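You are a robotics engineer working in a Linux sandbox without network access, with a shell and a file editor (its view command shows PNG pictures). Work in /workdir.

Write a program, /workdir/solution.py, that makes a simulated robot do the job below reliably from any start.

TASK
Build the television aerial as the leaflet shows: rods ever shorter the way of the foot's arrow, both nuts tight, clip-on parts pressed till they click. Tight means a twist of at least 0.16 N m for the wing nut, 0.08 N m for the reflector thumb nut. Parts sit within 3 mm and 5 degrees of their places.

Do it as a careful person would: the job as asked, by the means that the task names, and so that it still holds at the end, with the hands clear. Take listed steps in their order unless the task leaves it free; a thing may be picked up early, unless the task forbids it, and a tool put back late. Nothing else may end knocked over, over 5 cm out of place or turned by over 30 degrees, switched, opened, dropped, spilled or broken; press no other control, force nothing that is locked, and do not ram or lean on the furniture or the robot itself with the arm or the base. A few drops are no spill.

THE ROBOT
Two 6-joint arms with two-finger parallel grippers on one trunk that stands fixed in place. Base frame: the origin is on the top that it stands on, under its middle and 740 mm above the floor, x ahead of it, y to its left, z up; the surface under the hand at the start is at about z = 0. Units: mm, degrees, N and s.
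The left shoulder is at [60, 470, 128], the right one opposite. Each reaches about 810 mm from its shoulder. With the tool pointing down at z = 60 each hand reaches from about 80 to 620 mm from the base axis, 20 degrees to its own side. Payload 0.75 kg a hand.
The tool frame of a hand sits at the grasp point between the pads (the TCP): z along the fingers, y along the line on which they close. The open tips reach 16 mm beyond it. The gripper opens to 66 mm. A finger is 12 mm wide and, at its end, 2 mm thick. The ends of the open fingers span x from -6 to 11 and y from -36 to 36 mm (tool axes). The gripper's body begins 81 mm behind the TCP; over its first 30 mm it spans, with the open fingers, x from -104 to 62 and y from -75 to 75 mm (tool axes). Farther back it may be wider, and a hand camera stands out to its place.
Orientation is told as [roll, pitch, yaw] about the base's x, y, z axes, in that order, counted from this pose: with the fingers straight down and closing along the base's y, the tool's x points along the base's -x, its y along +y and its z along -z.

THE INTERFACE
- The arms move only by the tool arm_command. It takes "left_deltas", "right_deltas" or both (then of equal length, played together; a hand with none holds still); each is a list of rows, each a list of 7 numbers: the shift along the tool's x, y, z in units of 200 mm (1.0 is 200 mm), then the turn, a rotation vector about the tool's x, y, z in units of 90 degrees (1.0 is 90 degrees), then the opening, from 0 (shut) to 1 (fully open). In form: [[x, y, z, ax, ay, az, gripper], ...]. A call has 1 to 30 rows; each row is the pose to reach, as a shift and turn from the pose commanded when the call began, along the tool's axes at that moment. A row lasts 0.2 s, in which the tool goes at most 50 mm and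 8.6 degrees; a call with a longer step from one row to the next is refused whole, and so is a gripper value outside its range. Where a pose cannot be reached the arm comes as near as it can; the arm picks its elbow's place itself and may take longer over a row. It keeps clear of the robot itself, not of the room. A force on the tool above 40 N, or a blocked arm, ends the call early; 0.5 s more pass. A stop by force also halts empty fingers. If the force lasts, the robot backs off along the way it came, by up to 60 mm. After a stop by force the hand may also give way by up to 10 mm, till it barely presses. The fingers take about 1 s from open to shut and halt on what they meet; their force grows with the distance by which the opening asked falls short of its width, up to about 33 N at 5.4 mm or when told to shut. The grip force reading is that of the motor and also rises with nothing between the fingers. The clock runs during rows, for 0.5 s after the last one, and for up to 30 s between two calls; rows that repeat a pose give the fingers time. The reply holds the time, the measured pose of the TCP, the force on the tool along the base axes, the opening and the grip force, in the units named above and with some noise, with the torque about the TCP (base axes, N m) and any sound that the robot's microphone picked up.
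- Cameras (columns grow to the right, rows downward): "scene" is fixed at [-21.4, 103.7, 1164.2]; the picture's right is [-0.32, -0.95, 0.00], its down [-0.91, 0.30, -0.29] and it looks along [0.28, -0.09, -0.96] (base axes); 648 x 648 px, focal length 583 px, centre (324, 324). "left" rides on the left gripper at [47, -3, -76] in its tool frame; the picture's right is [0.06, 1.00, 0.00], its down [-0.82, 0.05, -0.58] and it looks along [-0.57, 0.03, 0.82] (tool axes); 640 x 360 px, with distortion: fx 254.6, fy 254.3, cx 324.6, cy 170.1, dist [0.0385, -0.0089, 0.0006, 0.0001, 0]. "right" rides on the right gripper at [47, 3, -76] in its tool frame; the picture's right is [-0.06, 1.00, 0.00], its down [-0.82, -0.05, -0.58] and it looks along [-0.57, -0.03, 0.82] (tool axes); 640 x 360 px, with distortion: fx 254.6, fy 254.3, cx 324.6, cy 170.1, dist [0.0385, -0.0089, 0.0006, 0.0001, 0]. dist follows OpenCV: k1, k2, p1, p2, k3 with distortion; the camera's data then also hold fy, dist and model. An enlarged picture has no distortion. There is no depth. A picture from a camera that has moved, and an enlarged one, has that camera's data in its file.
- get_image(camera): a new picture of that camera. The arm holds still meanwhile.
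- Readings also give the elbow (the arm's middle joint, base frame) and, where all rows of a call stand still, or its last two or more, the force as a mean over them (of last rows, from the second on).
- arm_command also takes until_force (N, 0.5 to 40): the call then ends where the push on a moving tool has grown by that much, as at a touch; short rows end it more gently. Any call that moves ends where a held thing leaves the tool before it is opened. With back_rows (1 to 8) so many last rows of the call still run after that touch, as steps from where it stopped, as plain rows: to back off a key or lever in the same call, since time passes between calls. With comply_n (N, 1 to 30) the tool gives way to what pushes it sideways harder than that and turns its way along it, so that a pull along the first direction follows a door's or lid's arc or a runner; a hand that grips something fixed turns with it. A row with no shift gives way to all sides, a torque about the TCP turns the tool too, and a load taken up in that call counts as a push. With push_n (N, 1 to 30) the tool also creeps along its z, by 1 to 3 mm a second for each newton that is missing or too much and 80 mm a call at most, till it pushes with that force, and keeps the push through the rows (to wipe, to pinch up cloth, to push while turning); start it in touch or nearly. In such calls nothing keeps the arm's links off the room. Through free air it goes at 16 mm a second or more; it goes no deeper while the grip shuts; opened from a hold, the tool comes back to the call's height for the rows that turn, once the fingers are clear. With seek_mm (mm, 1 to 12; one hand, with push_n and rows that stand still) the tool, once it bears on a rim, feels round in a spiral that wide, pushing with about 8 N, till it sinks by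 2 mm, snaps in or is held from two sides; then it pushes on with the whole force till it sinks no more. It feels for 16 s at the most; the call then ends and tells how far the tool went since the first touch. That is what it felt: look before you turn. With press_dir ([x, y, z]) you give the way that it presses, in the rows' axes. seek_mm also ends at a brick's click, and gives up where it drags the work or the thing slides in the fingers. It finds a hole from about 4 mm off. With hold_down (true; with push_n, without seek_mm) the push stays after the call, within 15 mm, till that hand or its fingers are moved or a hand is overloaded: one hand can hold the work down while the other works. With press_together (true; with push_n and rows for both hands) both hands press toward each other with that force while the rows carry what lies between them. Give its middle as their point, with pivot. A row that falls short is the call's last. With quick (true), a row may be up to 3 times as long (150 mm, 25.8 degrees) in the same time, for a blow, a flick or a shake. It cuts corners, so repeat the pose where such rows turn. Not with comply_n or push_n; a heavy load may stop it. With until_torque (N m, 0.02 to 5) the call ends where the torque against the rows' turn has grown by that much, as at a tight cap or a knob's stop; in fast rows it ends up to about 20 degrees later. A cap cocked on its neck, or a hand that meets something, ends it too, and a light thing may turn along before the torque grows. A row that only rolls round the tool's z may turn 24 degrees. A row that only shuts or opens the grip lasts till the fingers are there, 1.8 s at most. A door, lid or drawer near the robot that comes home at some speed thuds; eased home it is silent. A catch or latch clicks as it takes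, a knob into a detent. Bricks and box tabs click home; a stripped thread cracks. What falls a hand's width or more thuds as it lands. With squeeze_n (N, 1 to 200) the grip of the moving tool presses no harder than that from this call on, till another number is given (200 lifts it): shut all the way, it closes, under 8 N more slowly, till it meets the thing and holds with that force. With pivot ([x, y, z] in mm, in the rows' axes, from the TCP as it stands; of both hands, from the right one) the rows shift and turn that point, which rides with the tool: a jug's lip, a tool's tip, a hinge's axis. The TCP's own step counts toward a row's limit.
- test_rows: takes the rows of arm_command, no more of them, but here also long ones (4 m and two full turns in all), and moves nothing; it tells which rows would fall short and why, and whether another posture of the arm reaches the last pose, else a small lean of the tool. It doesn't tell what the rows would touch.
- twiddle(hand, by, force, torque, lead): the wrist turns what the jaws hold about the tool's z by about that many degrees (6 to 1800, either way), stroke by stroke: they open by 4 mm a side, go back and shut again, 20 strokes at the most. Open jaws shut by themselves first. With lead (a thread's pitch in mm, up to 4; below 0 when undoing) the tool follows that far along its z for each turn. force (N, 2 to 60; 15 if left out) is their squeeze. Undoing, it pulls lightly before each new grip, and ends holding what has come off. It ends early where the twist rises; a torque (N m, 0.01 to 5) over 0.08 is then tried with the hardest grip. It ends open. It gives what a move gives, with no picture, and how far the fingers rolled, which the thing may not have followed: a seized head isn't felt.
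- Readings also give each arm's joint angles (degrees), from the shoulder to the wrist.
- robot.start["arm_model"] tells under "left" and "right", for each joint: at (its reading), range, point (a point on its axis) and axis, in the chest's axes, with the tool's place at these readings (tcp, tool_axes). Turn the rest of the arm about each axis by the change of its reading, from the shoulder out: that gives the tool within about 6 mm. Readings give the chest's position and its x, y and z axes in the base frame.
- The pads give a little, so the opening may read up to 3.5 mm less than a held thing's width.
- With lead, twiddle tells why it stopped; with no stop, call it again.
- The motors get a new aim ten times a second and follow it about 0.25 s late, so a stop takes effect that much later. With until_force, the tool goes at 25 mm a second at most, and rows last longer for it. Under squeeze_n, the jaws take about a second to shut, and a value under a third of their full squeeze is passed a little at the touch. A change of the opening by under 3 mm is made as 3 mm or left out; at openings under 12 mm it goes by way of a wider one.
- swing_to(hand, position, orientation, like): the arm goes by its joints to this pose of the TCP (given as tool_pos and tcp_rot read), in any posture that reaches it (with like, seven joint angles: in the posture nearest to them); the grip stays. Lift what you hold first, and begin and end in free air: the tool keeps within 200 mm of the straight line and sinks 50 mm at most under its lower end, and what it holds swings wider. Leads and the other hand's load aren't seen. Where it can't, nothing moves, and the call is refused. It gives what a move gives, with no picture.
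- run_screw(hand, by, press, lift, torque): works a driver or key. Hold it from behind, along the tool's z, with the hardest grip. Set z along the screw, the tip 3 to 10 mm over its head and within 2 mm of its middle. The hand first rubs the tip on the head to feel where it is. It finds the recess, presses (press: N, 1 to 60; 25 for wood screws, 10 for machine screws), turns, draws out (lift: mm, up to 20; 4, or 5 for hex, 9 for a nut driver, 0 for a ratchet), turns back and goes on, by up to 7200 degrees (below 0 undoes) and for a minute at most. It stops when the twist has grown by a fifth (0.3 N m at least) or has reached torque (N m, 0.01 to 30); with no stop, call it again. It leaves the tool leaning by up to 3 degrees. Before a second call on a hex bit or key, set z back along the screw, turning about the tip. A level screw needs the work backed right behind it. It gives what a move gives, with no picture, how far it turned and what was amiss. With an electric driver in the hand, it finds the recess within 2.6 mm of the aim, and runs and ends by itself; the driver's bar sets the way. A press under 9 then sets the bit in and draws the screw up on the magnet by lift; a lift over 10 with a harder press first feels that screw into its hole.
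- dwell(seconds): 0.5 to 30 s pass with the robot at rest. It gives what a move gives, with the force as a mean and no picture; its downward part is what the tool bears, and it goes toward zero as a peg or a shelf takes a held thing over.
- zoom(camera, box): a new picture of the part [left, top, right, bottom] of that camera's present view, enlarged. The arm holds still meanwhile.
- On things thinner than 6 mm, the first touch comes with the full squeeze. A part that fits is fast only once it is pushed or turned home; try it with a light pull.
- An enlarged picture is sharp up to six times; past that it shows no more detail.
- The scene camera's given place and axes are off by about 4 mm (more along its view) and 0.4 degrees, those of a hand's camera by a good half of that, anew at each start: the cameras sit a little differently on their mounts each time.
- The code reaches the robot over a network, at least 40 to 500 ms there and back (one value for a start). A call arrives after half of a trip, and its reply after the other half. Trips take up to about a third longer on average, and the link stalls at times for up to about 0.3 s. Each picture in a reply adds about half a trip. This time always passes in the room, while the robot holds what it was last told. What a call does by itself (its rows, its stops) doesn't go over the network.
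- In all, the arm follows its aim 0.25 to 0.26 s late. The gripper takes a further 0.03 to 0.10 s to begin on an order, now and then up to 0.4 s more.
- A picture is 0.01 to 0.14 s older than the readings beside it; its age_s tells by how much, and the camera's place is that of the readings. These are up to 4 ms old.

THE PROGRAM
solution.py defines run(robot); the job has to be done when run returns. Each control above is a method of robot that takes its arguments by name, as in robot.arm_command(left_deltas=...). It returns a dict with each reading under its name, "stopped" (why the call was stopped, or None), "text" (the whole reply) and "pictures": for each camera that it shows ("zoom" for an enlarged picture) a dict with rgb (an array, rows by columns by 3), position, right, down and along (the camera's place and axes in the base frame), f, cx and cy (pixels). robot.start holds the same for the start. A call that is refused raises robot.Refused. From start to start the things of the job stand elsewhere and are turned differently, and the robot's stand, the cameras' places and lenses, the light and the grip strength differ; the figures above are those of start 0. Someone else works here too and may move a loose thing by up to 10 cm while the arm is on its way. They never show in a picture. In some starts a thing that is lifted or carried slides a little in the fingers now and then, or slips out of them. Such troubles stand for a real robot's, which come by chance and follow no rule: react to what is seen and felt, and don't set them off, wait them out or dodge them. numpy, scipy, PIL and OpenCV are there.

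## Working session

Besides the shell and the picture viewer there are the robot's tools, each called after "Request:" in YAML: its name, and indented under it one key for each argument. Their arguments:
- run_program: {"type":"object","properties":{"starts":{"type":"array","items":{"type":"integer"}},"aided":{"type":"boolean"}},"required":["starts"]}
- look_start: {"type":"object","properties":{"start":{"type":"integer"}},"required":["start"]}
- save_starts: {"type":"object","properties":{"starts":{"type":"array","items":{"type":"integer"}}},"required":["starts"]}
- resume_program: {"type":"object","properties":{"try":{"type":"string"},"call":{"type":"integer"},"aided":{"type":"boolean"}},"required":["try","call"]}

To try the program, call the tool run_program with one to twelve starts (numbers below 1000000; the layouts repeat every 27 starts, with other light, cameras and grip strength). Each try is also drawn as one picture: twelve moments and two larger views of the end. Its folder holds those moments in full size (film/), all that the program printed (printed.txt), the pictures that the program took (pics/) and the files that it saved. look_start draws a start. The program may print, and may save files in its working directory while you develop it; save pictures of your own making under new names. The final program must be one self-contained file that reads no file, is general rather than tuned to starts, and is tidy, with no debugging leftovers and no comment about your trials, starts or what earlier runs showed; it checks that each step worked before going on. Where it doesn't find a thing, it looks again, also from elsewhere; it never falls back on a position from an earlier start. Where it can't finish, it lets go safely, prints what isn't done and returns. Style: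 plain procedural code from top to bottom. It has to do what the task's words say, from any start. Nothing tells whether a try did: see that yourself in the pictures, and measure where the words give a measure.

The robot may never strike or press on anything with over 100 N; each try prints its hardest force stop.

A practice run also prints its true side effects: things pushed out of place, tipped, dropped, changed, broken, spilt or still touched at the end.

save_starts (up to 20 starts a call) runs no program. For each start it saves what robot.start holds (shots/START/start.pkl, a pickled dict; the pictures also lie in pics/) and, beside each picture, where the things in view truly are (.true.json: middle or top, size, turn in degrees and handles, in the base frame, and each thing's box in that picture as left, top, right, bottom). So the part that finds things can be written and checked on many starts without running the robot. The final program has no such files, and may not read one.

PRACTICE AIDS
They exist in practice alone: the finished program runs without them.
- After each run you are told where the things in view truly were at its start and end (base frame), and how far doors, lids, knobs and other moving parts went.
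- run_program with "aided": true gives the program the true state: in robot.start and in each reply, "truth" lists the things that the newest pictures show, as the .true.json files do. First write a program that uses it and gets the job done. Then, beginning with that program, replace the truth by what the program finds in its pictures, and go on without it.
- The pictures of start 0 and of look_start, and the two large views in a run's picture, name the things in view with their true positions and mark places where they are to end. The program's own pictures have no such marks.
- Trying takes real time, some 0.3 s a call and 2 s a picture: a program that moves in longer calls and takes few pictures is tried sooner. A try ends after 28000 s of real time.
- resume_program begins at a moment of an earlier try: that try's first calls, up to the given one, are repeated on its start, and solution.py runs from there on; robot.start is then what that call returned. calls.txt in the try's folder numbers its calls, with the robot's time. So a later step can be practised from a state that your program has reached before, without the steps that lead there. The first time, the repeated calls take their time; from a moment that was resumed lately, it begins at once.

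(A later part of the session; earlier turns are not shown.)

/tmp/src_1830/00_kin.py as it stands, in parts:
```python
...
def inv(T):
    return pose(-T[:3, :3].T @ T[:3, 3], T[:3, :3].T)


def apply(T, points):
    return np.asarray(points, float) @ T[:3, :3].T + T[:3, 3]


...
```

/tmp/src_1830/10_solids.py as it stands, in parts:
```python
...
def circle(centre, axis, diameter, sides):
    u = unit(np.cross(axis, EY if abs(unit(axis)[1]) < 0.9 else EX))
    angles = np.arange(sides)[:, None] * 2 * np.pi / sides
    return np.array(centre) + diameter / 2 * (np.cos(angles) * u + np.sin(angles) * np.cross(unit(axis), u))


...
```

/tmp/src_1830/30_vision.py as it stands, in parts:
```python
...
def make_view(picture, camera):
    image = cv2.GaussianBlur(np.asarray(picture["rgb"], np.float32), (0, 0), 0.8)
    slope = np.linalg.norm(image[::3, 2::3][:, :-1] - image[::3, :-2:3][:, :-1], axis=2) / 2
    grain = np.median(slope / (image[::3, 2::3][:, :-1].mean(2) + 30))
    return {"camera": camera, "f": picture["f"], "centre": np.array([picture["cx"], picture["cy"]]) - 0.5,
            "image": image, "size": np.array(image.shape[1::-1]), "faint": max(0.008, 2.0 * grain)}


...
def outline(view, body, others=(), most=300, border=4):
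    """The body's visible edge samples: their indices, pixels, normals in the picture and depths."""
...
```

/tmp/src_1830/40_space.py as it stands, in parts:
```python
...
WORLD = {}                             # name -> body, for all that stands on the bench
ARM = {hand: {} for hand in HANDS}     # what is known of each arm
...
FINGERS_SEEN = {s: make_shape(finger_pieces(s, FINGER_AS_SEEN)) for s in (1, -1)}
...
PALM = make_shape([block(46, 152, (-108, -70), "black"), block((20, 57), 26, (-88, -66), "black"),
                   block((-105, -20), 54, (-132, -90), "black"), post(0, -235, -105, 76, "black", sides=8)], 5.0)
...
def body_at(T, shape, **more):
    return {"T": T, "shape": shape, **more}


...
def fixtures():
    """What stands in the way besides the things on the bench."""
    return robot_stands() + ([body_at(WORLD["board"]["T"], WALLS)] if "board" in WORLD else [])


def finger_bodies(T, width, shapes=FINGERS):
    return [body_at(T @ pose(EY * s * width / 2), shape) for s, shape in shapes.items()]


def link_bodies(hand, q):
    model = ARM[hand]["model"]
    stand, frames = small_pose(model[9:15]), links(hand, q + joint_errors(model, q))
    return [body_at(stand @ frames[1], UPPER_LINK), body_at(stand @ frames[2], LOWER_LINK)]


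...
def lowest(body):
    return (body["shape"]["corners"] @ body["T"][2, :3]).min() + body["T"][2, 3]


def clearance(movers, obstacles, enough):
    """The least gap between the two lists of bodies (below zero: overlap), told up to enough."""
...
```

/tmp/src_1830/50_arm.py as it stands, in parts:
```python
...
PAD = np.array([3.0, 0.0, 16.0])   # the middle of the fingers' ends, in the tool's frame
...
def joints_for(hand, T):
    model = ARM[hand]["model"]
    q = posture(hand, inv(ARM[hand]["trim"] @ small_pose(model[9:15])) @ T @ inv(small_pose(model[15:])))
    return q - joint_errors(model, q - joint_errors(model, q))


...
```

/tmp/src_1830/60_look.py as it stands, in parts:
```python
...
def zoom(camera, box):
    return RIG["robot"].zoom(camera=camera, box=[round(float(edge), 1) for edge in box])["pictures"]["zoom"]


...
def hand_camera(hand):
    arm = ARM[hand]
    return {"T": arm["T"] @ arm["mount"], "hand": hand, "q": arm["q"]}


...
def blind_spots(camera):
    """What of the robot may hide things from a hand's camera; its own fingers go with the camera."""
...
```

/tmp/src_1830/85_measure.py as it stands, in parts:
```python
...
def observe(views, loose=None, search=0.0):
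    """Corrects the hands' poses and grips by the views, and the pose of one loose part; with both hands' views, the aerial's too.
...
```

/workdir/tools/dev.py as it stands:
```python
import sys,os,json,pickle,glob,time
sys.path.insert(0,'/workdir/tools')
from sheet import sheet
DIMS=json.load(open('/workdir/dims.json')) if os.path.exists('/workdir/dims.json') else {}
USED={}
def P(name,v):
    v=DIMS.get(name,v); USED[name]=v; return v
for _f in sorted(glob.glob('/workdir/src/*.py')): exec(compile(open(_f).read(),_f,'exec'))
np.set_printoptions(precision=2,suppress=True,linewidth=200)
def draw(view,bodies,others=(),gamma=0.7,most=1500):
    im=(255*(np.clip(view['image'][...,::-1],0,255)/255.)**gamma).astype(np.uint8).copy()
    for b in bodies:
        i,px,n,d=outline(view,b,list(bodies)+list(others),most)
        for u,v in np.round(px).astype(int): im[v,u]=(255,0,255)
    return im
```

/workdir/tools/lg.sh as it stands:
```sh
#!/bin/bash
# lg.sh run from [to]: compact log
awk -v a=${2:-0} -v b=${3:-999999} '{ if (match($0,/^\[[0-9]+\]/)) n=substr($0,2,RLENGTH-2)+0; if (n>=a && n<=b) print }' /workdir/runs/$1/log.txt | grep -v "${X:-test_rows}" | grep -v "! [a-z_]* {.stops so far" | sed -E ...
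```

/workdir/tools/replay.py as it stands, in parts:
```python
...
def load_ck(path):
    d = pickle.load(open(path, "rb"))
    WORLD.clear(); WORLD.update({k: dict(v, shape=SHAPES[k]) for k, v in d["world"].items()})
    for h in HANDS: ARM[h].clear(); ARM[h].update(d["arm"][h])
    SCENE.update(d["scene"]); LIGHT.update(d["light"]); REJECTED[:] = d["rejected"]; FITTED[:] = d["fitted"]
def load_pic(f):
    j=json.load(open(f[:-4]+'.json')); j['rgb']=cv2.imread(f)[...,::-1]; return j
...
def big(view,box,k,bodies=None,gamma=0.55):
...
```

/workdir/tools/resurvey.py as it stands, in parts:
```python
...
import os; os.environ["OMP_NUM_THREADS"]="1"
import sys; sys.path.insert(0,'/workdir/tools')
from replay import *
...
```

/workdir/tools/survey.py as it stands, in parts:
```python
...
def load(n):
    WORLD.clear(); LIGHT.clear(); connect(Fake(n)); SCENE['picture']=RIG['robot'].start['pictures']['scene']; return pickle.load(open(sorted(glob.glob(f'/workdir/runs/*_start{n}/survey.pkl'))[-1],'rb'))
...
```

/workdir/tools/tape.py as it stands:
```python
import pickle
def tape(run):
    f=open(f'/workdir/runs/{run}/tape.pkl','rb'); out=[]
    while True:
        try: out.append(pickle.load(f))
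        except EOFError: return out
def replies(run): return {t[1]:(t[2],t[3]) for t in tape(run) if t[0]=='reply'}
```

```bash
cd /workdir && cat > /tmp/a.py <<'E'
import sys; sys.path.insert(0,'/workdir/tools')
from replay import *
for run,ck,n in (('053_start21','ck_fail1',97),('053_start21','ck_fail3',190),('053_start48','ck_fail1',134)):
    try: load_ck(f'/workdir/runs/{run}/{ck}.pkl')
    except Exception as e: print(e); continue
    r=replies(run)
    for k in (n-1,n): 
        d=r[k][1]; print(k,{a:d[a] for a in d if a.startswith('left')})
    a=ARM['left']; print('q',a['q'],'T',a['T'][:3,3], a['width'])
    if 'taken' not in a: continue
    tool=a['taken']['T']@a['hold']['T']; print('goal',tool[:3,3], 'miss',apply(inv(tool)@a['T'],PAD)-PAD, tool[:3,:3])
    for nm,T,q in (('now',a['T'],a['q']),('goal',tool,joints_for('left',tool))):
        bs=finger_bodies(T,a['width'])+[body_at(T,PALM)]+link_bodies('left',q)
        for i,b in enumerate(bs):
            print(nm,i,{k:round(clearance([b],[o],30),1) for k,o in [*WORLD.items(),*zip(('trunk','lb','rb','wall'),fixtures())] if clearance([b],[o],30)<30})
        print('palm-lower',clearance([bs[2]],[bs[4]],50),'palm-upper',clearance([bs[2]],[bs[3]],50), 'fing-upper',clearance(bs[:2],[bs[3]],50))
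E
python /tmp/a.py; cat runs/053_start48/printed.txt
```

```text
96 {'left_tool_pos': [201.0, 373.7, 42.1], 'left_tcp_rot': [-0.3, 31.9, -104.0], 'left_wrist_force': [-0.7, 0.6, -1.0], 'left_ft_torque': [-0.02, -0.07, -0.06], 'left_grip_width': 28.1, 'left_gripper_force': 0.1, 'left_joint angles': [59.7, -6.0, 0.0, 143.4, -23.2, 68.5, -30.7], 'left_elbow': [73.9, 446.0, 433.1], "left joints allow a turn about the tool's z of": [140.0, -200.0]}
97 {'left_tool_pos': [202.1, 375.6, 36.6], 'left_tcp_rot': [0.4, 31.8, -103.2], 'left_wrist_force': [-2.7, -0.2, 1.8], 'left_ft_torque': [-0.13, -0.09, -0.03], 'left_grip_width': 27.7, 'left_gripper_force': 0.0, 'left_joint angles': [59.3, -5.3, 0.0, 144.2, -23.7, 67.0, -29.6], 'left_elbow': [76.0, 442.9, 432.0], "left joints allow a turn about the tool's z of": [140.0, -200.0]}
q [ 59.3   -5.49 144.3  -23.75  66.88 -29.57] T [190.98 368.41  36.35] 27.7
goal [191.05 374.28  27.47] miss [ -1.05   1.11 -10.54] [[ 0.21  0.97  0.08]
 [ 0.86 -0.23  0.46]
 [ 0.47 -0.03 -0.88]]
now 0 {'board': np.float64(4.4), 'boom': np.float64(17.1), 'mast': np.float64(4.7)}
now 1 {'board': np.float64(12.4), 'boom': np.float64(24.2), 'mast': np.float64(2.5)}
now 2 {}
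now 3 {'lb': np.float64(16.2)}
now 4 {}
palm-lower 26.274779908424335 palm-upper 50 fing-upper 50
goal 0 {'board': np.float64(0.6), 'boom': np.float64(14.0), 'mast': np.float64(2.9)}
goal 1 {'board': np.float64(5.2), 'boom': np.float64(25.0), 'mast': np.float64(2.9)}
goal 2 {'boom': np.float64(25.8)}
goal 3 {'lb': np.float64(17.6)}
goal 4 {}
palm-lower 25.910025305431425 palm-upper 50 fing-upper 50
189 {'left_tool_pos': [201.8, 372.8, 42.7], 'left_tcp_rot': [-0.4, 31.3, -104.1], 'left_wrist_force': [0.2, -1.6, -3.3], 'left_ft_torque': [0.0, -0.05, -0.02], 'left_grip_width': 27.7, 'left_gripper_force': 0.0, 'left_joint angles': [59.3, -6.4, 0.0, 143.4, -22.9, 68.3, -31.3], 'left_elbow': [73.2, 448.0, 433.2], "left joints allow a turn about the tool's z of": [140.0, -200.0]}
190 {'left_tool_pos': [202.3, 376.0, 36.9], 'left_tcp_rot': [0.5, 31.3, -103.5], 'left_wrist_force': [-1.4, -1.1, 5.0], 'left_ft_torque': [-0.07, -0.15, -0.06], 'left_grip_width': 27.4, 'left_gripper_force': 0.1, 'left_joint angles': [59.2, -5.9, 0.0, 144.5, -23.8, 66.5, -30.0], 'left_elbow': [75.0, 446.0, 433.0], "left joints allow a turn about the tool's z of": [140.0, -200.0]}
q [ 59.11  -6.05 144.59 -23.77  66.51 -30.08] T [191.34 368.76  36.66] 27.4
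goal [191.05 374.22  27.28] miss [ -0.44   1.42 -10.77] [[ 0.21  0.97  0.08]
 [ 0.86 -0.23  0.45]
 [ 0.46 -0.03 -0.89]]
now 0 {'board': np.float64(4.2), 'boom': np.float64(17.6), 'mast': np.float64(4.9)}
now 1 {'board': np.float64(12.9), 'boom': np.float64(23.8), 'mast': np.float64(2.0)}
now 2 {}
now 3 {'lb': np.float64(15.7)}
now 4 {}
palm-lower 26.63605927719587 palm-upper 50 fing-upper 50
goal 0 {'board': np.float64(0.8), 'boom': np.float64(14.1), 'mast': np.float64(2.9)}
goal 1 {'board': np.float64(4.9), 'boom': np.float64(24.9), 'mast': np.float64(2.9)}
goal 2 {'boom': np.float64(26.4)}
goal 3 {'lb': np.float64(17.1)}
goal 4 {}
palm-lower 26.054135000783987 palm-upper 50 fing-upper 50
133 {'left_tool_pos': [200.7, 372.5, 42.6], 'left_tcp_rot': [0.9, 32.2, -103.0], 'left_wrist_force': [-0.7, 1.8, 0.0], 'left_ft_torque': [-0.18, 0.01, -0.05], 'left_grip_width': 27.9, 'left_gripper_force': 0.0, 'left_joint angles': [60.4, -6.1, 0.0, 143.5, -23.6, 68.6, -29.1], 'left_elbow': [73.9, 446.0, 433.2], "left joints allow a turn about the tool's z of": [140.0, -200.0]}
134 {'left_tool_pos': [201.3, 375.7, 36.4], 'left_tcp_rot': [2.1, 32.4, -101.9], 'left_wrist_force': [-3.1, -1.4, 4.8], 'left_ft_torque': [-0.13, -0.13, -0.08], 'left_grip_width': 27.5, 'left_gripper_force': 0.0, 'left_joint angles': [60.4, -5.2, 0.0, 144.5, -24.6, 66.9, -27.0], 'left_elbow': [76.0, 442.1, 432.1], "left joints allow a turn about the tool's z of": [140.0, -200.0]}
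q [ 63.4  -37.61 136.43  -9.45  94.22  33.54] T [132.9  388.22 163.44] 66.0
[98] mast: there is no way to take the mast
[134] mast: the left arm was stopped: stopped in row 7 (left hand): the force on the tool passed its limit at 48 N (the readings are from after the stop); the commanded pose is now the measured one
[184] mast: there is no way to take the mast
given up after foot
calls 184 cpu 57
```

```bash
cd /workdir && cp solution.py /tmp/sol_harness.py && cat > solution.py <<'E'
def run(robot):
    robot.get_image(camera="left")
    robot.zoom(camera="left", box=[220,150,420,262])
    robot.zoom(camera="scene", box=[40,230,260,450])
    robot.zoom(camera="scene", box=[120,260,228,368])
E
```

```text
(no output)
```

Request:
resume_program:
  try: "053_start21"
  call: 97

```text
start 21: the program ran to its end; ended at 162 s after 4 calls; force stops 1, the hardest at 48 N; side effects: none; picture: runs/054_start21/film.png
truly, at the start (base frame, mm): aerial boom middle [205.0, 120.0, 20.0], turned -90.0 degrees; boom clamp middle [160.0, -81.0, 11.0], turned -22.0 degrees; reflector grid middle [422.0, 509.0, 58.0], turned -90.0 degrees; balun board middle [407.0, 367.0, 24.0], turned 18.0 degrees; aerial mast middle [194.0, 381.0, 19.0], turned -13.0 degrees; wing nut middle [162.0, -216.0, 7.0], turned -2.0 degrees; red aerial rod middle [385.0, -230.0, 21.0], turned -90.0 degrees; orange aerial rod middle [351.0, -106.0, 15.0], turned -65.0 degrees; yellow aerial rod middle [385.0, -300.0, 21.0], turned -90.0 degrees; green aerial rod middle [385.0, -195.0, 21.0], turned -90.0 degrees; blue aerial rod middle [385.0, -265.0, 21.0], turned -90.0 degrees; white aerial rod middle [385.0, -160.0, 21.0], turned -90.0 degrees; reflector thumb nut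 middle [231.0, -302.0, 15.0], turned -33.0 degrees; dipole loop middle [360.0, 450.0, 26.0], turned -90.0 degrees; grey dipole lid middle [294.0, 359.0, 13.0], turned -175.0 degrees; red dust cap middle [418.0, 600.0, 7.0], turned 176.0 degrees
truly, at the end (base frame, mm): aerial boom middle [205.0, 120.0, 20.0], turned -90.0 degrees; boom clamp middle [160.0, -81.0, 11.0], turned -22.0 degrees; reflector grid middle [422.0, 509.0, 58.0], turned -90.0 degrees; balun board middle [407.0, 367.0, 24.0], turned 18.0 degrees; aerial mast middle [194.0, 381.0, 19.0], turned -13.0 degrees; wing nut middle [162.0, -216.0, 7.0], turned -2.0 degrees; red aerial rod middle [385.0, -230.0, 21.0], turned -90.0 degrees; orange aerial rod middle [351.0, -106.0, 15.0], turned -65.0 degrees; yellow aerial rod middle [385.0, -300.0, 21.0], turned -90.0 degrees; green aerial rod middle [385.0, -195.0, 21.0], turned -90.0 degrees; blue aerial rod middle [385.0, -265.0, 21.0], turned -90.0 degrees; white aerial rod middle [385.0, -160.0, 21.0], turned -90.0 degrees; reflector thumb nut middle [231.0, -302.0, 15.0], turned -33.0 degrees; dipole loop middle [360.0, 450.0, 26.0], turned -90.0 degrees; grey dipole lid middle [294.0, 359.0, 13.0], turned -175.0 degrees; red dust cap middle [418.0, 600.0, 7.0], turned 176.0 degrees
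```

```bash
cd /workdir && cp /tmp/sol_harness.py solution.py; ls runs/054_start21/pics | tail -10; f=$(ls runs/054_start21/pics/*.png | tail -4); python tools/sheet.py 2 640 $f; ls -t /tmp/*.png /tmp/*.jpg | head -3; cat tools/sheet.py
```

```text
119_left.json
119_left.png
120_zoom.json
120_zoom.png
121_zoom.json
121_zoom.png
122_zoom.json
122_zoom.png
/tmp/m38.png
/tmp/b.jpg
/tmp/a.jpg
import sys,os,cv2,numpy as np
def sheet(files,out,cols=3,w=640):
    ims=[]
    for f in files:
        im=cv2.imread(f) if isinstance(f,str) else f
        im=cv2.resize(im,(w,int(im.shape[0]*w/im.shape[1])),interpolation=cv2.INTER_AREA)
        if isinstance(f,str): cv2.putText(im,os.path.basename(f)[:-4],(3,14),0,0.5,(0,255,255),1)
        ims.append(im)
    rows=[]
    for i in range(0,len(ims),cols):
        r=ims[i:i+cols]; h=max(x.shape[0] for x in r)
        R=np.zeros((h,w*cols,3),np.uint8)
        for j,x in enumerate(r): R[:x.shape[0],j*w:(j+1)*w]=x
        rows.append(R)
    cv2.imwrite(out,np.vstack(rows))
if __name__=='__main__':
    sheet(sys.argv[3:],'/workdir/pics/m.png',int(sys.argv[1]),int(sys.argv[2]))
```

View /workdir/pics/m.png

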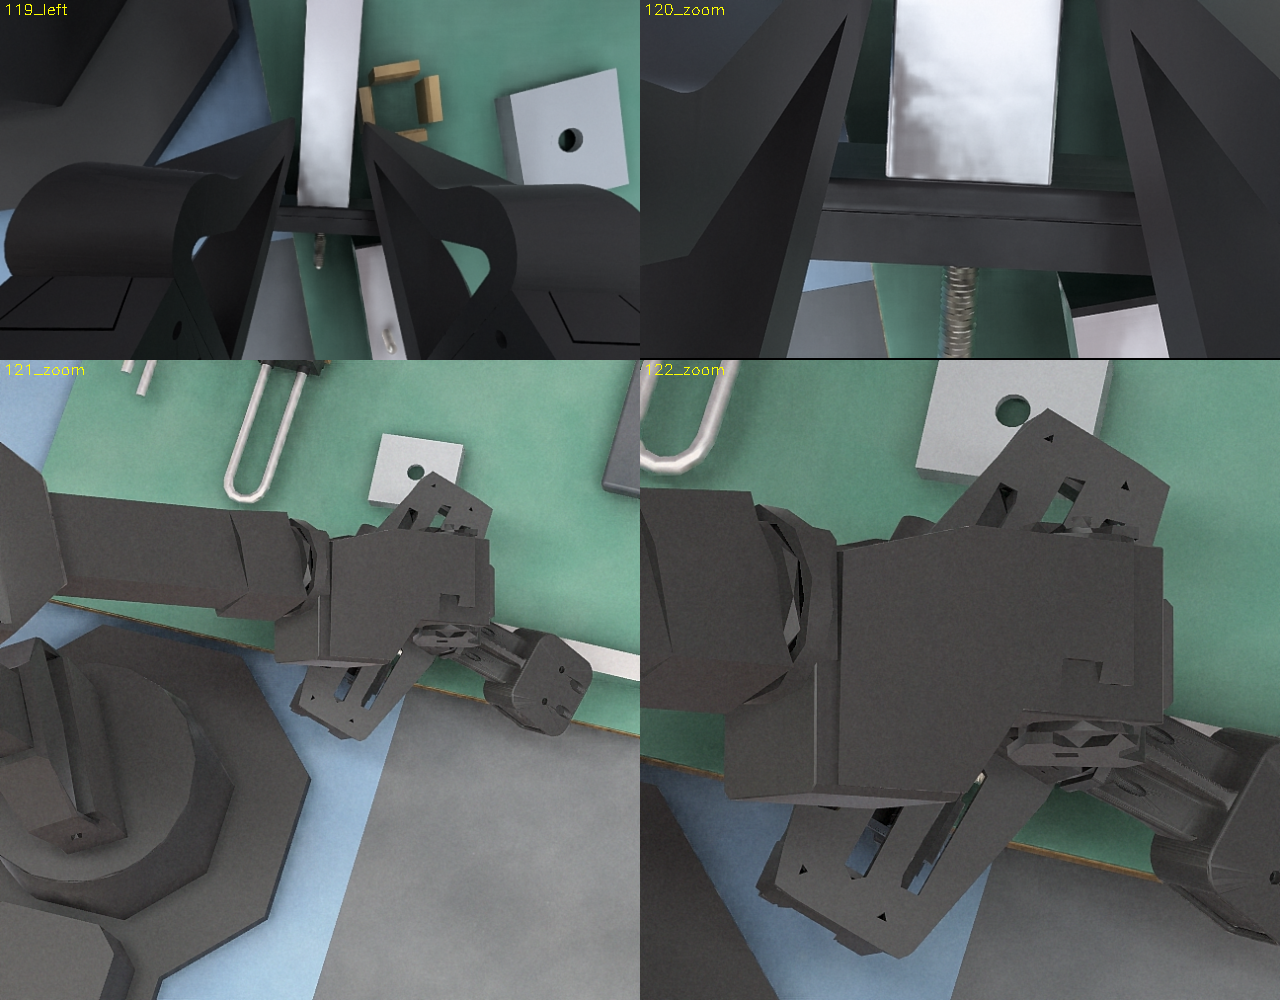

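```bash
cd /workdir && cat > /tmp/a.py <<'E'
import sys; sys.path.insert(0,'/workdir/tools')
from replay import *
load_ck('/workdir/runs/053_start21/ck_fail1.pkl')
p=load_pic('/workdir/runs/054_start21/pics/119_left.png')
K=np.array([[p.get('fx',p['f']),0,p['cx']],[0,p['fy'],p['cy']],[0,0,1]])
p['rgb']=cv2.undistort(np.ascontiguousarray(p['rgb']),K,np.array(p['dist']))
cam=hand_camera('left'); v=dict(make_view(p,cam),blind=blind_spots(cam))
a=ARM['left']
def pic():
    im=big(v,(270,40,470,160),6)
    for b in finger_bodies(a['T'],a['width'],FINGERS_SEEN):
        for u,w in outline(dict(v,blind=()),b,[],3000)[1]: cv2.circle(im,(int((u-270+.5)*6),int((w-40+.5)*6)),1,(255,255,0),-1)
    return im
i1=pic(); T0=a['T'].copy()
print(observe([v],'mast',search=3), a['T'][:3,3]-T0[:3,3])
for b in finger_bodies(a['T'],a['width']): print({k:round(clearance([b],[o],30),1) for k,o in WORLD.items() if clearance([b],[o],30)<30}, lowest(b))
print(WORLD['mast']['T'], WORLD['board']['T'])
cv2.imwrite('/tmp/a.jpg',np.vstack([i1,pic()]))
E
python /tmp/a.py
```

```text
0.9411255827894686 [-0.28  1.14 -0.28]
{'board': np.float64(4.0), 'boom': np.float64(17.3), 'mast': np.float64(4.5)} 20.5210846417378
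{'board': np.float64(12.1), 'boom': np.float64(24.5), 'mast': np.float64(2.6)} 21.016978738265827
[[  0.97   0.04  -0.23 206.24]
 [ -0.23   0.03  -0.97 440.9 ]
 [ -0.03   1.     0.04  17.24]
 [  0.     0.     0.     1.  ]] [[ -0.01   1.     0.   336.67]
 [ -1.    -0.01   0.   128.51]
 [  0.    -0.     1.    -0.02]
 [  0.     0.     0.     1.  ]]
```

View /tmp/a.jpg

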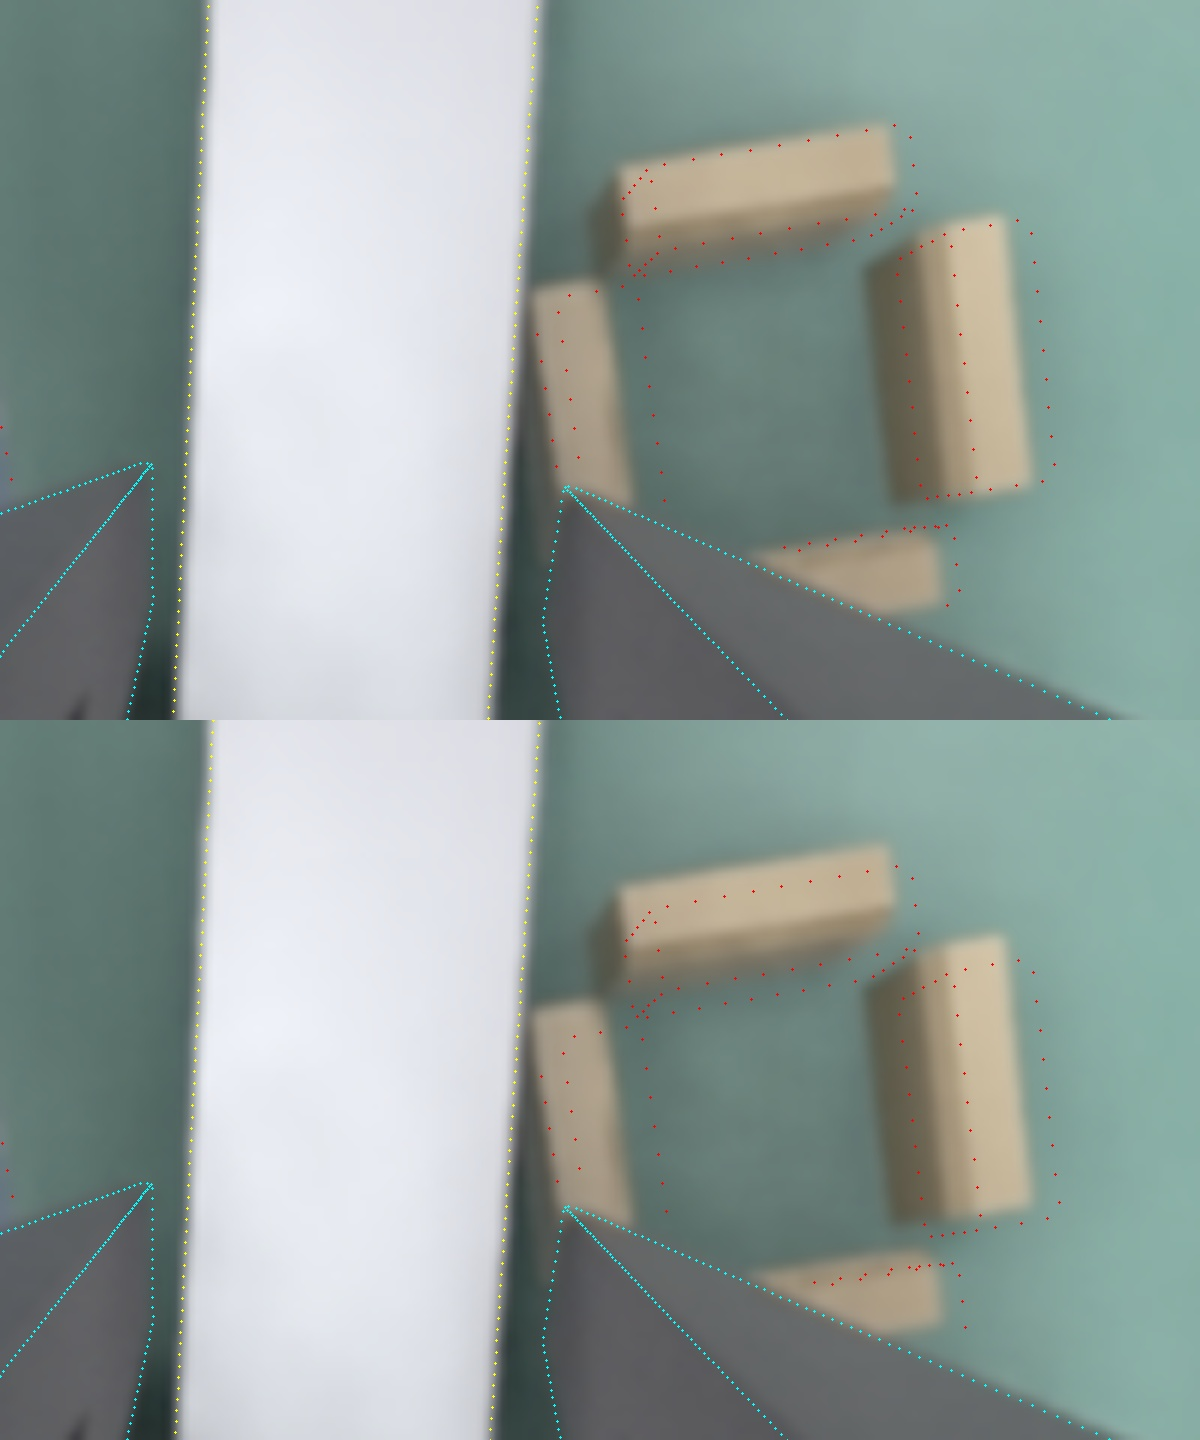

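```bash
cd /workdir && cat tools/mock.py; cat runs/053_start25/printed.txt; W=200 tools/lg.sh 053_start25 0 330 | head -90
```

```text
"""mock.py N[:seed] ...: kinematic run of the whole job on a surveyed world (seed: scatter some parts)"""
import sys, os, glob, json, pickle, time
os.environ["OMP_NUM_THREADS"]="1"
DIMS=json.load(open('/workdir/dims.json'))
def P(n,v): return DIMS.get(n,v)
os.makedirs('/tmp/mock',exist_ok=True); os.chdir('/tmp/mock')
for f in sorted(glob.glob('/workdir/src/*.py')): exec(compile(open(f).read(),f,'exec'))
class Fake:
    Refused=KeyError
    def __init__(s): s.start=pickle.load(open('/workdir/shots/1/start.pkl','rb'))
HITS={}
def play(hand, commands, **o):
    a=ARM[hand]; who=sys._getframe(2).f_code.co_name; DEV['n']+=1+len(commands)//30
    if who in('follow','swivel'):
        qs=sys._getframe(2).f_locals['postures']; path=[a['q']]
        for q in qs: path+=list(joint_line(hand,path[-1],q,12))
        top=[f.name for f in __import__('traceback').extract_stack()]
        for q in path[1::1 if who=='follow' else 3]:
            mine=arm_at(hand,q); things={n:b for n,b in WORLD.items() if n!=a['held']}
            things.update({f'fix{i}':b for i,b in enumerate(fixtures()) if b['shape'] is not ARM_BASE}); things.update({f'other{i}':b for i,b in enumerate(others_arm(hand))})
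            close=a['among'] and ('turn_nut' in top or 'lower_into_place' in top or 'put_down' in top or 'pick_up' in top or 'press_home' in top)
            if clearance(mine[:5] if close else mine,list(things.values()),0)<-1.5:
                for n,b in things.items():
                    c=clearance(mine[:5] if close else mine,[b],0)
                    if c<-1.7 and not('turn_nut' in top and 'nut' in n) and not('press_home' in top and n==FITTED[-1]):
                        k=(hand,a['held'],n,[t for t in top if t in('pick_up','put_down','let_go','station','face','turn_nut','lower_into_place','watch','rest','press_home')][-1:][0]); HITS[k]=min(HITS.get(k,0),round(float(c),1))
        a['q']=a['goal']
    a['sent']=commands[-1]
    a['width']=a['opening'] or (14 if 'turn_nut' in [f.name for f in __import__('traceback').extract_stack()] else a['hold']['width']-1.5)
    update_pose(hand)
    if who=='press' and 'snap' not in RIG['heard']: RIG['heard']+='snap'
    if who=='swivel': a['torque']=-a['T'][:3,2]*(0.5 if seat_height(FITTED[-1])<0.01 and a['opening']==0 else 0)
def observe(views,loose=None,search=0):
    for b in WORLD.values(): b.update(matched=1,seen=0,support=1)
    return 1
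def hand_view(camera,aim=None,size=None): DEV['n']+=1; return dict(camera=camera)
def recognise(views,name,spots,known,reach=10,also=()): return dict(score=1,T=also[0],colour=1,shown=1,support=1)
def best_twin(views,body,known): return body['T']
def guard_allows(hand,T,back): return clearance(finger_bodies(T,30)+[body_at(T,PALM)],robot_stands(),15)>=15
def regain_command(hand): ARM[hand]['known']=True
def take_stock():
    for h in HANDS: rest(h)
def best_start(name,views,starts,mm,degrees): WORLD[name]['T']=WORLD[STEPS[name][0]]['T']@WORLD[name]['seat']
def survey():
    for h in HANDS: ARM[h].update(q=REST.copy(),goal=REST.copy(),sent=command_for(h,REST)); update_pose(h)
_o,_r=observe,recognise
exec(compile(open('/workdir/exp/harness.py').read(),'harness','exec'))
observe,recognise=_o,_r
def checkpoint(l): pass
def keep(x): pass
SCENE["T"]=np.eye(4)
def offset(name,turn): return _offset(name,turn)
settle=_settle
def scatter(seed):
    dice=np.random.default_rng(seed); by=WORLD['board']['T'][1,3]
    for name in dice.choice(list(STEPS),4,replace=False):
        rests=[r for r,_ in LOOKS[name][2]]; 
        for _ in range(300):
            R=rot(EZ,dice.uniform(0,360))@(rests[0] if dice.random()<.6 or name=='reflector' else rests[dice.integers(len(rests))])
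            at=np.array([dice.uniform(130,490),dice.uniform(-480,480)+by-30,0]) if dice.random()<.5 else middle(WORLD[name])+dice.uniform(-100,100,3)*[1,1,0]
            T=pose(at-R@SHAPES[name]['centre'],R); T[2,3]+=support_height(at[None])[0]-lowest(body_at(T,SHAPES[name]))
            if clearance([body_at(shifted(T,.8*EZ),SHAPES[name])],standing(name)+fixtures(),1)>0 and clearance([body_at(T,SHAPES[name])],standing(name,'board','tray')+fixtures(),3)>2.9 and at[0]<505:
                WORLD[name]['T']=T; log('scattered',name,middle(WORLD[name]),R[2]); break
def load_world(n):
    WORLD.clear(); FITTED[:]=['foot']; HITS.clear(); connect(Fake())
    for v in SHUNNED.values(): v.clear()
    cks=sorted(f for f in glob.glob('/workdir/runs/0*/ck_survey.pkl') if int(f.split('start')[1].split('/')[0])%27==n and int(f.split('/')[-2][:3])>=22)
    if cks:
        d=pickle.load(open(cks[-1],'rb')); W={k:v['T'] for k,v in d['world'].items()}; A={h:{k:d['arm'][h][k] for k in('model','mount')} for h in HANDS}
    else: W,A,_,_=pickle.load(open(f'/workdir/worlds/world{n}.pkl','rb'))
    for k,T in W.items(): WORLD[k]=body_at(T,SHAPES[k])
    for h in HANDS: ARM[h].update(A[h])
    for k in STEPS:
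        if k in WORLD and k in ('cap','thumb nut','wing nut','clamp','lid','balun'): WORLD[k]['T']=laid_down(WORLD[k]['T'],SHAPES[k],middle(WORLD[k])+EZ)
if __name__=='__main__':
  for arg in sys.argv[1:]:
    n,*seed=map(int,arg.split(':')); LOG=open(f'log{arg}.txt','w',buffering=1); DEV.clear(); DEV.update(n=0,most=3); t=time.time()
    print('---',arg,flush=True); load_world(n)
    if seed and seed[0]: scatter(seed[0])
    elif seed: WORLD['boom']['T']=WORLD['boom']['T']@pose(-7.5*EZ,rot(EX,180))@pose(7.5*EZ)
    try:
        survey(); WORLD['foot']['group']='aerial'; build()
        for h in HANDS: rest(h)
    except KeyboardInterrupt: print('given up after',FITTED[-1])
    text=open(f'log{arg}.txt').read()
    print(f"calls {DEV['n']} cpu {time.time()-t:.0f} picks {text.count('> pick_up')} aside {[l.split()[3] for l in text.splitlines() if '> put_aside' in l]} nowhere {[l.split()[2] for l in text.splitlines() if 'NOWHERE' in l]} explored {text.count('< explored_route [')} hits {HITS}",flush=True)
[291] mast: the mast is not to be found
[543] mast: the mast does not lie as it did
[822] mast: the mast is not to be found
given up after foot
calls 822 cpu 375
[59] > search ['mast']
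[69] NOWHERE go_and_look right
[78] checkpoint survey
[78] > do_step mast 0
[79] > inspect mast
[85] observe Q0.41 29/29/29/41 right d[-0.67 1.04 -3.49]/0.4 mast:0.41x1224 moved [ 7.51 -0.08 2.27]/16.1
[85] recognise mast {'score': 0.6, 'support': 0.6, 'colour': 0.03, 'shown': 1.0} off [149.9 101.4]
[85] observe Q0.50 50/50/50/49 right d[-0.17 -0.93 3.01]/0.4 mast:0.50x1500 moved [-2.16 8.92 -4.62]/4.0
[85] < inspect False
[85] > search ['mast']
[97] NOWHERE go_and_look right
[106] > inspect mast
[112] observe Q0.24 22/24/22/23 right d[ 0.12 -0.17 0.92]/0.1 mast:0.24x1404 moved [-2.11 2.8 -0.19]/3.6
[112] recognise mast {'score': 0.43, 'support': 0.27, 'colour': 0.24, 'shown': 1.0} off [114. 130.2]
[112] observe Q0.26 26/25/26/25 right d[ 0.06 -0.08 -2.73]/0.4 mast:0.26x1479 moved [-0.58 -2.41 -1.46]/2.3
[112] < inspect False
[112] > search ['mast']
[125] NOWHERE go_and_look right
[134] NOWHERE go_and_look right
[142] NOWHERE go_and_look left
[162] > inspect mast
[168] observe Q0.46 31/44/17/46 right d[-0.21 0.83 0.55]/0.4 mast:0.46x1500 moved [-5.45 8.78 -2.54]/3.6
[168] recognise mast {'score': 0.9, 'support': 0.47, 'colour': 0.76, 'shown': 0.99} off [26.6 8.1]
[168] observe Q0.42 42/36/41/37 right d[-0.02 -0.1 -0.02]/0.1 mast:0.42x1373 moved [-0.28 -0.98 1.46]/1.1
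[168] < inspect False
[168] > search ['mast']
[183] NOWHERE go_and_look right
[192] > inspect mast
[199] observe Q0.20 20/20/20/20 right d[ 0.15 0.3 -0.35]/0.1 mast:0.20x1389 moved [-1.6 -1.28 0.22]/3.9
[199] recognise mast {'score': 0.23, 'support': 0.24, 'colour': 0.01, 'shown': 1.0} off [3.7 4.6]
[199] observe Q0.20 20/19/20/19 right d[-0.08 -0.22 -0.6 ]/0.1 mast:0.20x1386 moved [ 0.78 -1.44 0.35]/1.0
[199] < inspect False
[199] > search ['mast']
[212] NOWHERE go_and_look right
[221] NOWHERE go_and_look right
[229] NOWHERE go_and_look left
[234] > inspect mast
[239] observe Q0.24 15/18/15/24 right d[ 0.19 -1.67 0.7 ]/0.4 mast:0.24x1365 moved [-3.75 1.05 0.35]/15.1
[239] recognise mast {'score': 0.34, 'support': 0.29, 'colour': 0.01, 'shown': 1.0} off [11.8 19.3]
[239] observe Q0.23 23/23/23/23 right d[0.23 1.42 3.48]/0.4 mast:0.23x1362 moved [ 0.73 -5.87 -3.44]/5.7
[239] < inspect False
[239] > inspect mast
[244] observe Q0.27 24/22/24/27 right d[-1.38 -0.86 -5.17]/0.6 mast:0.27x1386 moved [13.97 0.55 0.28]/4.1
[244] recognise mast {'score': 0.34, 'support': 0.32, 'colour': -0.0, 'shown': 1.0} off [0.9 3.6]
[244] observe Q0.41 25/41/25/32 right d[0.61 0.52 2.03]/0.2 mast:0.41x1389 moved [ 5.69 -5.91 -0.06]/16.0
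[244] < inspect False
[244] > inspect mast
[249] observe Q0.26 24/23/24/26 right d[ 0.53 -5.96 -1.08]/1.2 mast:0.26x1383 moved [ -0.03 -11.67 -1.13]/6.2
[249] recognise mast {'score': 0.35, 'support': 0.28, 'colour': 0.13, 'shown': 1.0} off [6.8 8.3]
[249] observe Q0.36 26/24/26/36 right d[ 0.09 -0.27 -4.92]/0.4 mast:0.36x1392 moved [-14.03 2.76 2.7 ]/6.7
[249] < inspect False
[249] > search ['mast']
[265] NOWHERE go_and_look right
[274] > inspect mast
[280] observe Q0.52 25/23/22/52 right d[-1.41 0.69 2.4 ]/0.5 mast:0.52x981 moved [16.75 4.84 -0.53]/29.9
[280] recognise mast {'score': 0.77, 'support': 0.63, 'colour': 0.23, 'shown': 1.0} off [ 70.1 162.7]
[280] observe Q0.54 53/54/53/54 right d[ 1.06 -0.5 -1.68]/0.3 mast:0.54x1009 moved [ 1.48 1.18 -1.19]/4.2
[280] < inspect False
[280] > found_on_aerial mast
[291] observe Q0.49 23/49/32/44 left d[-0.04 1.12 0.41]/0.2 right d[0.02 0.51 0.66]/0.7 foot:0.85x933 mast:0.49x658 moved [ 1.47 -5.84 0.24]/6.0
[291] observe Q0.49 48/49/49/48 left d[-0.01 -0.03 -0.03]/0.0 right d[-0.36 -0.36 0. ]/0.0 foot:0.84x937 mast:0.49x695 moved [ 2.99 0.04 -0.22]/3.2
[291] SEAT mast True [ 4.76 -2.75 27.18] [2.58 5.85 8.72] 0.49
[291] < found_on_aerial False
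[291] < do_step TROUBLE the mast is not to be found
[291] FAILED mast the mast is not to be found
[291] checkpoint fail1
[291] > do_step mast 1
[291] > take_stock
[300] AERIAL moved [1. 0.4] 0.27
[301] > search ['mast']
[311] NOWHERE go_and_look right
[320] > inspect mast
[326] observe Q0.40 36/37/40/39 right d[-0.82 2.11 7.05]/1.2 mast:0.40x1389 moved [-0.73 13.19 -8.55]/6.3
[326] recognise mast {'score': 0.36, 'support': 0.51, 'colour': -0.1, 'shown': 1.0} off [18.8 9.5]
[326] observe Q0.43 42/43/42/43 right d[ 0.65 -1.12 -6.34]/0.9 mast:0.43x983 moved [-0.28 -8.93 0.4 ]/19.1
[326] < inspect False
[326] > search ['mast']
```

```bash
cd /workdir && cat tools/resurvey.py; python tools/sheet.py 2 640 runs/053_start25/o0085.jpg runs/053_start25/o0112.jpg runs/053_start25/o0168.jpg shots/25/pics/000_scene.png; python - <<'E'
import json
for n in range(27):
    t=json.load(open(f'/workdir/shots/{n}/pics/000_scene.true.json'))
    t=t if isinstance(t,list) else t.get('things',t)
    for x in (t if isinstance(t,list) else t.values()):
        if 'mast' in str(x.get('name','')): print(n,{k:x[k] for k in x if k not in('box','name')})
E
```

```text
"""resurvey.py RUN...: replays the survey on the recorded pictures"""
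import os; os.environ["OMP_NUM_THREADS"]="1"
import sys; sys.path.insert(0,'/workdir/tools')
from replay import *
import dev
class Tape:
    Refused=KeyError
    def __init__(s,run):
        s.run=run; s.r=replies(run); s.n=0
        first=s.r[min(k for k in s.r if s.r[k][1] and 'left_tool_pos' in s.r[k][1])][1]
        s.start=dict(first,pictures={c:load_pic(f'/workdir/runs/{run}/pics/000_{c}.png') for c in('scene','left','right')})
        zs=[int(l.split()[0]) for l in open(f'/workdir/runs/{run}/calls.txt') if l.split()[-1] in('zoom','get_image')]
        fs=sorted((f for f in glob.glob(f'/workdir/runs/{run}/pics/*.png') if not os.path.basename(f).startswith('000_')),key=lambda f:int(os.path.basename(f).split('_')[0]))
        s.pics=dict(zip(zs,fs))
    def to_picture(s):
        while s.r[s.n+1][0]!='zoom':
            s.n+=1
            if s.r[s.n][1] and 'left_tool_pos' in s.r[s.n][1]: take_readings(s.r[s.n][1])
    def zoom(s,camera,box):
        s.to_picture(); s.n+=1; return {'pictures':{'zoom':dict(load_pic(s.pics[s.n]),call=s.n)}}
_make_view=dev.make_view
dev.make_view=lambda p,c: dict(_make_view(p,c),call=p.get('call'))
KEPT={}
_complete=dev.complete
def complete_(views,*a): KEPT['views']=views; return _complete(views,*a)
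dev.complete=complete_
def resurvey(run):
    t=Tape(run); WORLD.clear(); LIGHT.clear(); REJECTED.clear(); FITTED[:]=['foot']
    connect(t)
    ck=pickle.load(open(f'/workdir/runs/{run}/ck_survey.pkl','rb'))
    for h in HANDS:
        p=t.start['pictures'][h]
    nominal={h:NOMINAL[h] for h in HANDS}
    for h in HANDS: ARM[h]['mount']=NOMINAL[h].copy()
    dev.rest=lambda hand: None
    def look(hand,aim,*a,**k):
        n=t.n
        while t.r[n+1][0]!='zoom': n+=1
        moved=[k for k in range(t.n+1,n+1) if t.r[k][0]=='arm_command']
        if not moved: return False
        t.to_picture(); ARM[hand]['width']=66; return True
    dev.go_and_look=look
    survey()
    return t,ck
s0=pickle.load(open('/workdir/shots/1/start.pkl','rb'))
NOMINAL={h:inv(tool_pose(s0[h+'_tool_pos'],s0[h+'_tcp_rot']))@camera_pose(s0['pictures'][h]) for h in HANDS}
def residuals(h):
    a=ARM[h]; return np.array([gap(inv(c['T'])@modelled_pose(h,c['q'],a['model'])@a['mount'],np.eye(4)) for c in a['samples']])
def later_errors(run):
    """how far the model is from the tool poses measured later in the run, up to a common shift and yaw"""
    out=[]; obs=[t for t in tape(run) if t[0]=='observe']
    for t,u in zip(obs,obs[1:]):
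        for h in {c['hand'] for _,c in t[2]}:
            q=[c['q'] for _,c in t[2] if c['hand']==h][0]; a=u[5]['arm'][h]
            if np.abs(a['trim']-np.eye(4)).max()>1e-6 and np.abs(a['q']-q).max()<15:
                out.append((h,a['trim']@modelled_pose(h,q,a['model'])@a['mount'],modelled_pose(h,q,ARM[h]['model'])@ARM[h]['mount']))
    A,B=(np.array([o[k][:3,3] for o in out]) for k in (1,2))
    G=lambda x: pose([x[0],x[1],0],rot(EZ,x[2]))
    x=least_squares(lambda x:(apply(G(x),B)-A).ravel(),np.zeros(3),loss='soft_l1').x
    return {h:np.array([gap(o[1],G(x)@o[2]) for o in out if o[0]==h]) for h in HANDS}
def pictures(path='/workdir/pics/m.png',hand='left'):
    ims=[cv2.resize(draw(v,list(WORLD.values())),(640,360)) for v in KEPT['views'] if v['camera'].get('hand')==hand and 'area' not in v]
    ims+=[ims[0]*0]*(len(ims)%2); cv2.imwrite(path,np.vstack([np.hstack(ims[i:i+2]) for i in range(0,len(ims),2)]))
if __name__=='__main__':
    for run in sys.argv[1:]:
        t0=time.time()
        try: t,ck=resurvey(run)
        except Trouble as e: print(run,'TROUBLE',e); continue
        g=min((ck['world']['foot']['T']@pose(R=rot(EZ,a))@inv(WORLD['foot']['T']) for a in (0,180)),key=lambda g:gap(g,np.eye(4))[1])
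        far={n:round(float(np.linalg.norm(apply(g,middle(b))-apply(ck['world'][n]['T'],b['shape']['centre'])))) for n,b in WORLD.items() if n in ck['world'] and n in STEPS}
        e=later_errors(run)
        print(run,*('%s n%d res %4.1f later %.1f %.1f/%.2f |'%(h[0],len(ARM[h]['samples']),residuals(h)[:,0].max(),*np.percentile(e[h][:,0],[50,90]),np.percentile(e[h][:,1],90)) for h in HANDS),'arrow %.2f/%.2f'%tuple(arrow_shows(KEPT['views'],WORLD['foot']['T']@pose(R=rot(EZ,a))) for a in(0,180)),'missing',*missing(),{n:d for n,d in far.items() if d>7} or '',flush=True)
0 {'centre': [151.0, 312.0, 15.0], 'size': [64.0, 22.0, 121.0], 'yaw': 7.0, 'tilt': 87, 'foot_top_z': [-5.0, 34.0]}
1 {'centre': [168.0, 307.0, 18.0], 'size': [64.0, 22.0, 121.0], 'yaw': 142.0, 'tilt': 83, 'foot_top_z': [-4.0, 40.0]}
2 {'centre': [146.0, 306.0, 16.0], 'size': [64.0, 22.0, 121.0], 'yaw': -72.0, 'tilt': 96, 'foot_top_z': [-2.0, 33.0]}
3 {'centre': [180.0, 304.0, 19.0], 'size': [64.0, 22.0, 121.0], 'yaw': 167.0, 'tilt': 89, 'foot_top_z': [7.0, 30.0]}
4 {'centre': [143.0, 318.0, 15.0], 'size': [64.0, 22.0, 121.0], 'yaw': -62.0, 'tilt': 96, 'foot_top_z': [-2.0, 33.0]}
5 {'centre': [194.0, 261.0, 19.0], 'size': [64.0, 22.0, 121.0], 'yaw': -31.0, 'tilt': 89, 'foot_top_z': [7.0, 30.0]}
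6 {'centre': [132.0, 197.0, 16.0], 'size': [64.0, 22.0, 121.0], 'yaw': 74.0, 'tilt': 85, 'foot_top_z': [-2.0, 33.0]}
7 {'centre': [202.0, 292.0, 19.0], 'size': [64.0, 22.0, 121.0], 'yaw': -101.0, 'tilt': 89, 'foot_top_z': [7.0, 30.0]}
8 {'centre': [151.0, 304.0, 16.0], 'size': [64.0, 22.0, 121.0], 'yaw': 22.0, 'tilt': 86, 'foot_top_z': [-5.0, 36.0]}
9 {'centre': [205.0, 271.0, 19.0], 'size': [64.0, 22.0, 121.0], 'yaw': -65.0, 'tilt': 89, 'foot_top_z': [7.0, 30.0]}
10 {'centre': [174.0, 341.0, 18.0], 'size': [64.0, 22.0, 121.0], 'yaw': -33.0, 'tilt': 90, 'foot_top_z': [6.0, 31.0]}
11 {'centre': [182.0, 143.0, 19.0], 'size': [64.0, 22.0, 121.0], 'yaw': 141.0, 'tilt': 89, 'foot_top_z': [7.0, 30.0]}
12 {'centre': [121.0, 264.0, 14.0], 'size': [64.0, 22.0, 121.0], 'yaw': -73.0, 'tilt': 95, 'foot_top_z': [-1.0, 30.0]}
13 {'centre': [139.0, 282.0, 15.0], 'size': [64.0, 22.0, 121.0], 'yaw': 27.0, 'tilt': 87, 'foot_top_z': [-5.0, 34.0]}
14 {'centre': [149.0, 237.0, 16.0], 'size': [64.0, 22.0, 121.0], 'yaw': 52.0, 'tilt': 84, 'foot_top_z': [-2.0, 34.0]}
15 {'centre': [206.0, 335.0, 19.0], 'size': [64.0, 22.0, 121.0], 'yaw': 113.0, 'tilt': 89, 'foot_top_z': [7.0, 30.0]}
16 {'centre': [127.0, 295.0, 14.0], 'size': [64.0, 22.0, 121.0], 'yaw': 146.0, 'tilt': 87, 'foot_top_z': [-4.0, 32.0]}
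17 {'centre': [177.0, 280.0, 18.0], 'size': [64.0, 22.0, 121.0], 'yaw': -134.0, 'tilt': 90, 'foot_top_z': [6.0, 30.0]}
18 {'centre': [139.0, 184.0, 14.0], 'size': [64.0, 22.0, 121.0], 'yaw': 3.0, 'tilt': 88, 'foot_top_z': [-4.0, 32.0]}
19 {'centre': [151.0, 288.0, 16.0], 'size': [64.0, 22.0, 121.0], 'yaw': -126.0, 'tilt': 97, 'foot_top_z': [-2.0, 35.0]}
20 {'centre': [217.0, 353.0, 19.0], 'size': [64.0, 22.0, 121.0], 'yaw': -116.0, 'tilt': 89, 'foot_top_z': [7.0, 30.0]}
21 {'centre': [194.0, 381.0, 19.0], 'size': [64.0, 22.0, 121.0], 'yaw': -13.0, 'tilt': 89, 'foot_top_z': [7.0, 30.0]}
22 {'centre': [146.0, 261.0, 15.0], 'size': [64.0, 22.0, 121.0], 'yaw': 161.0, 'tilt': 87, 'foot_top_z': [-5.0, 35.0]}
23 {'centre': [124.0, 296.0, 11.0], 'size': [64.0, 22.0, 121.0], 'yaw': -16.0, 'tilt': 89, 'foot_top_z': [-1.0, 22.0]}
24 {'centre': [149.0, 290.0, 16.0], 'size': [64.0, 22.0, 121.0], 'yaw': 137.0, 'tilt': 84, 'foot_top_z': [-2.0, 33.0]}
25 {'centre': [225.0, 285.0, 69.0], 'size': [64.0, 22.0, 121.0], 'yaw': -90.0, 'tilt': 0, 'foot_top_z': [8.0, 129.0]}
26 {'centre': [188.0, 264.0, 19.0], 'size': [64.0, 22.0, 121.0], 'yaw': -155.0, 'tilt': 89, 'foot_top_z': [7.0, 30.0]}
```

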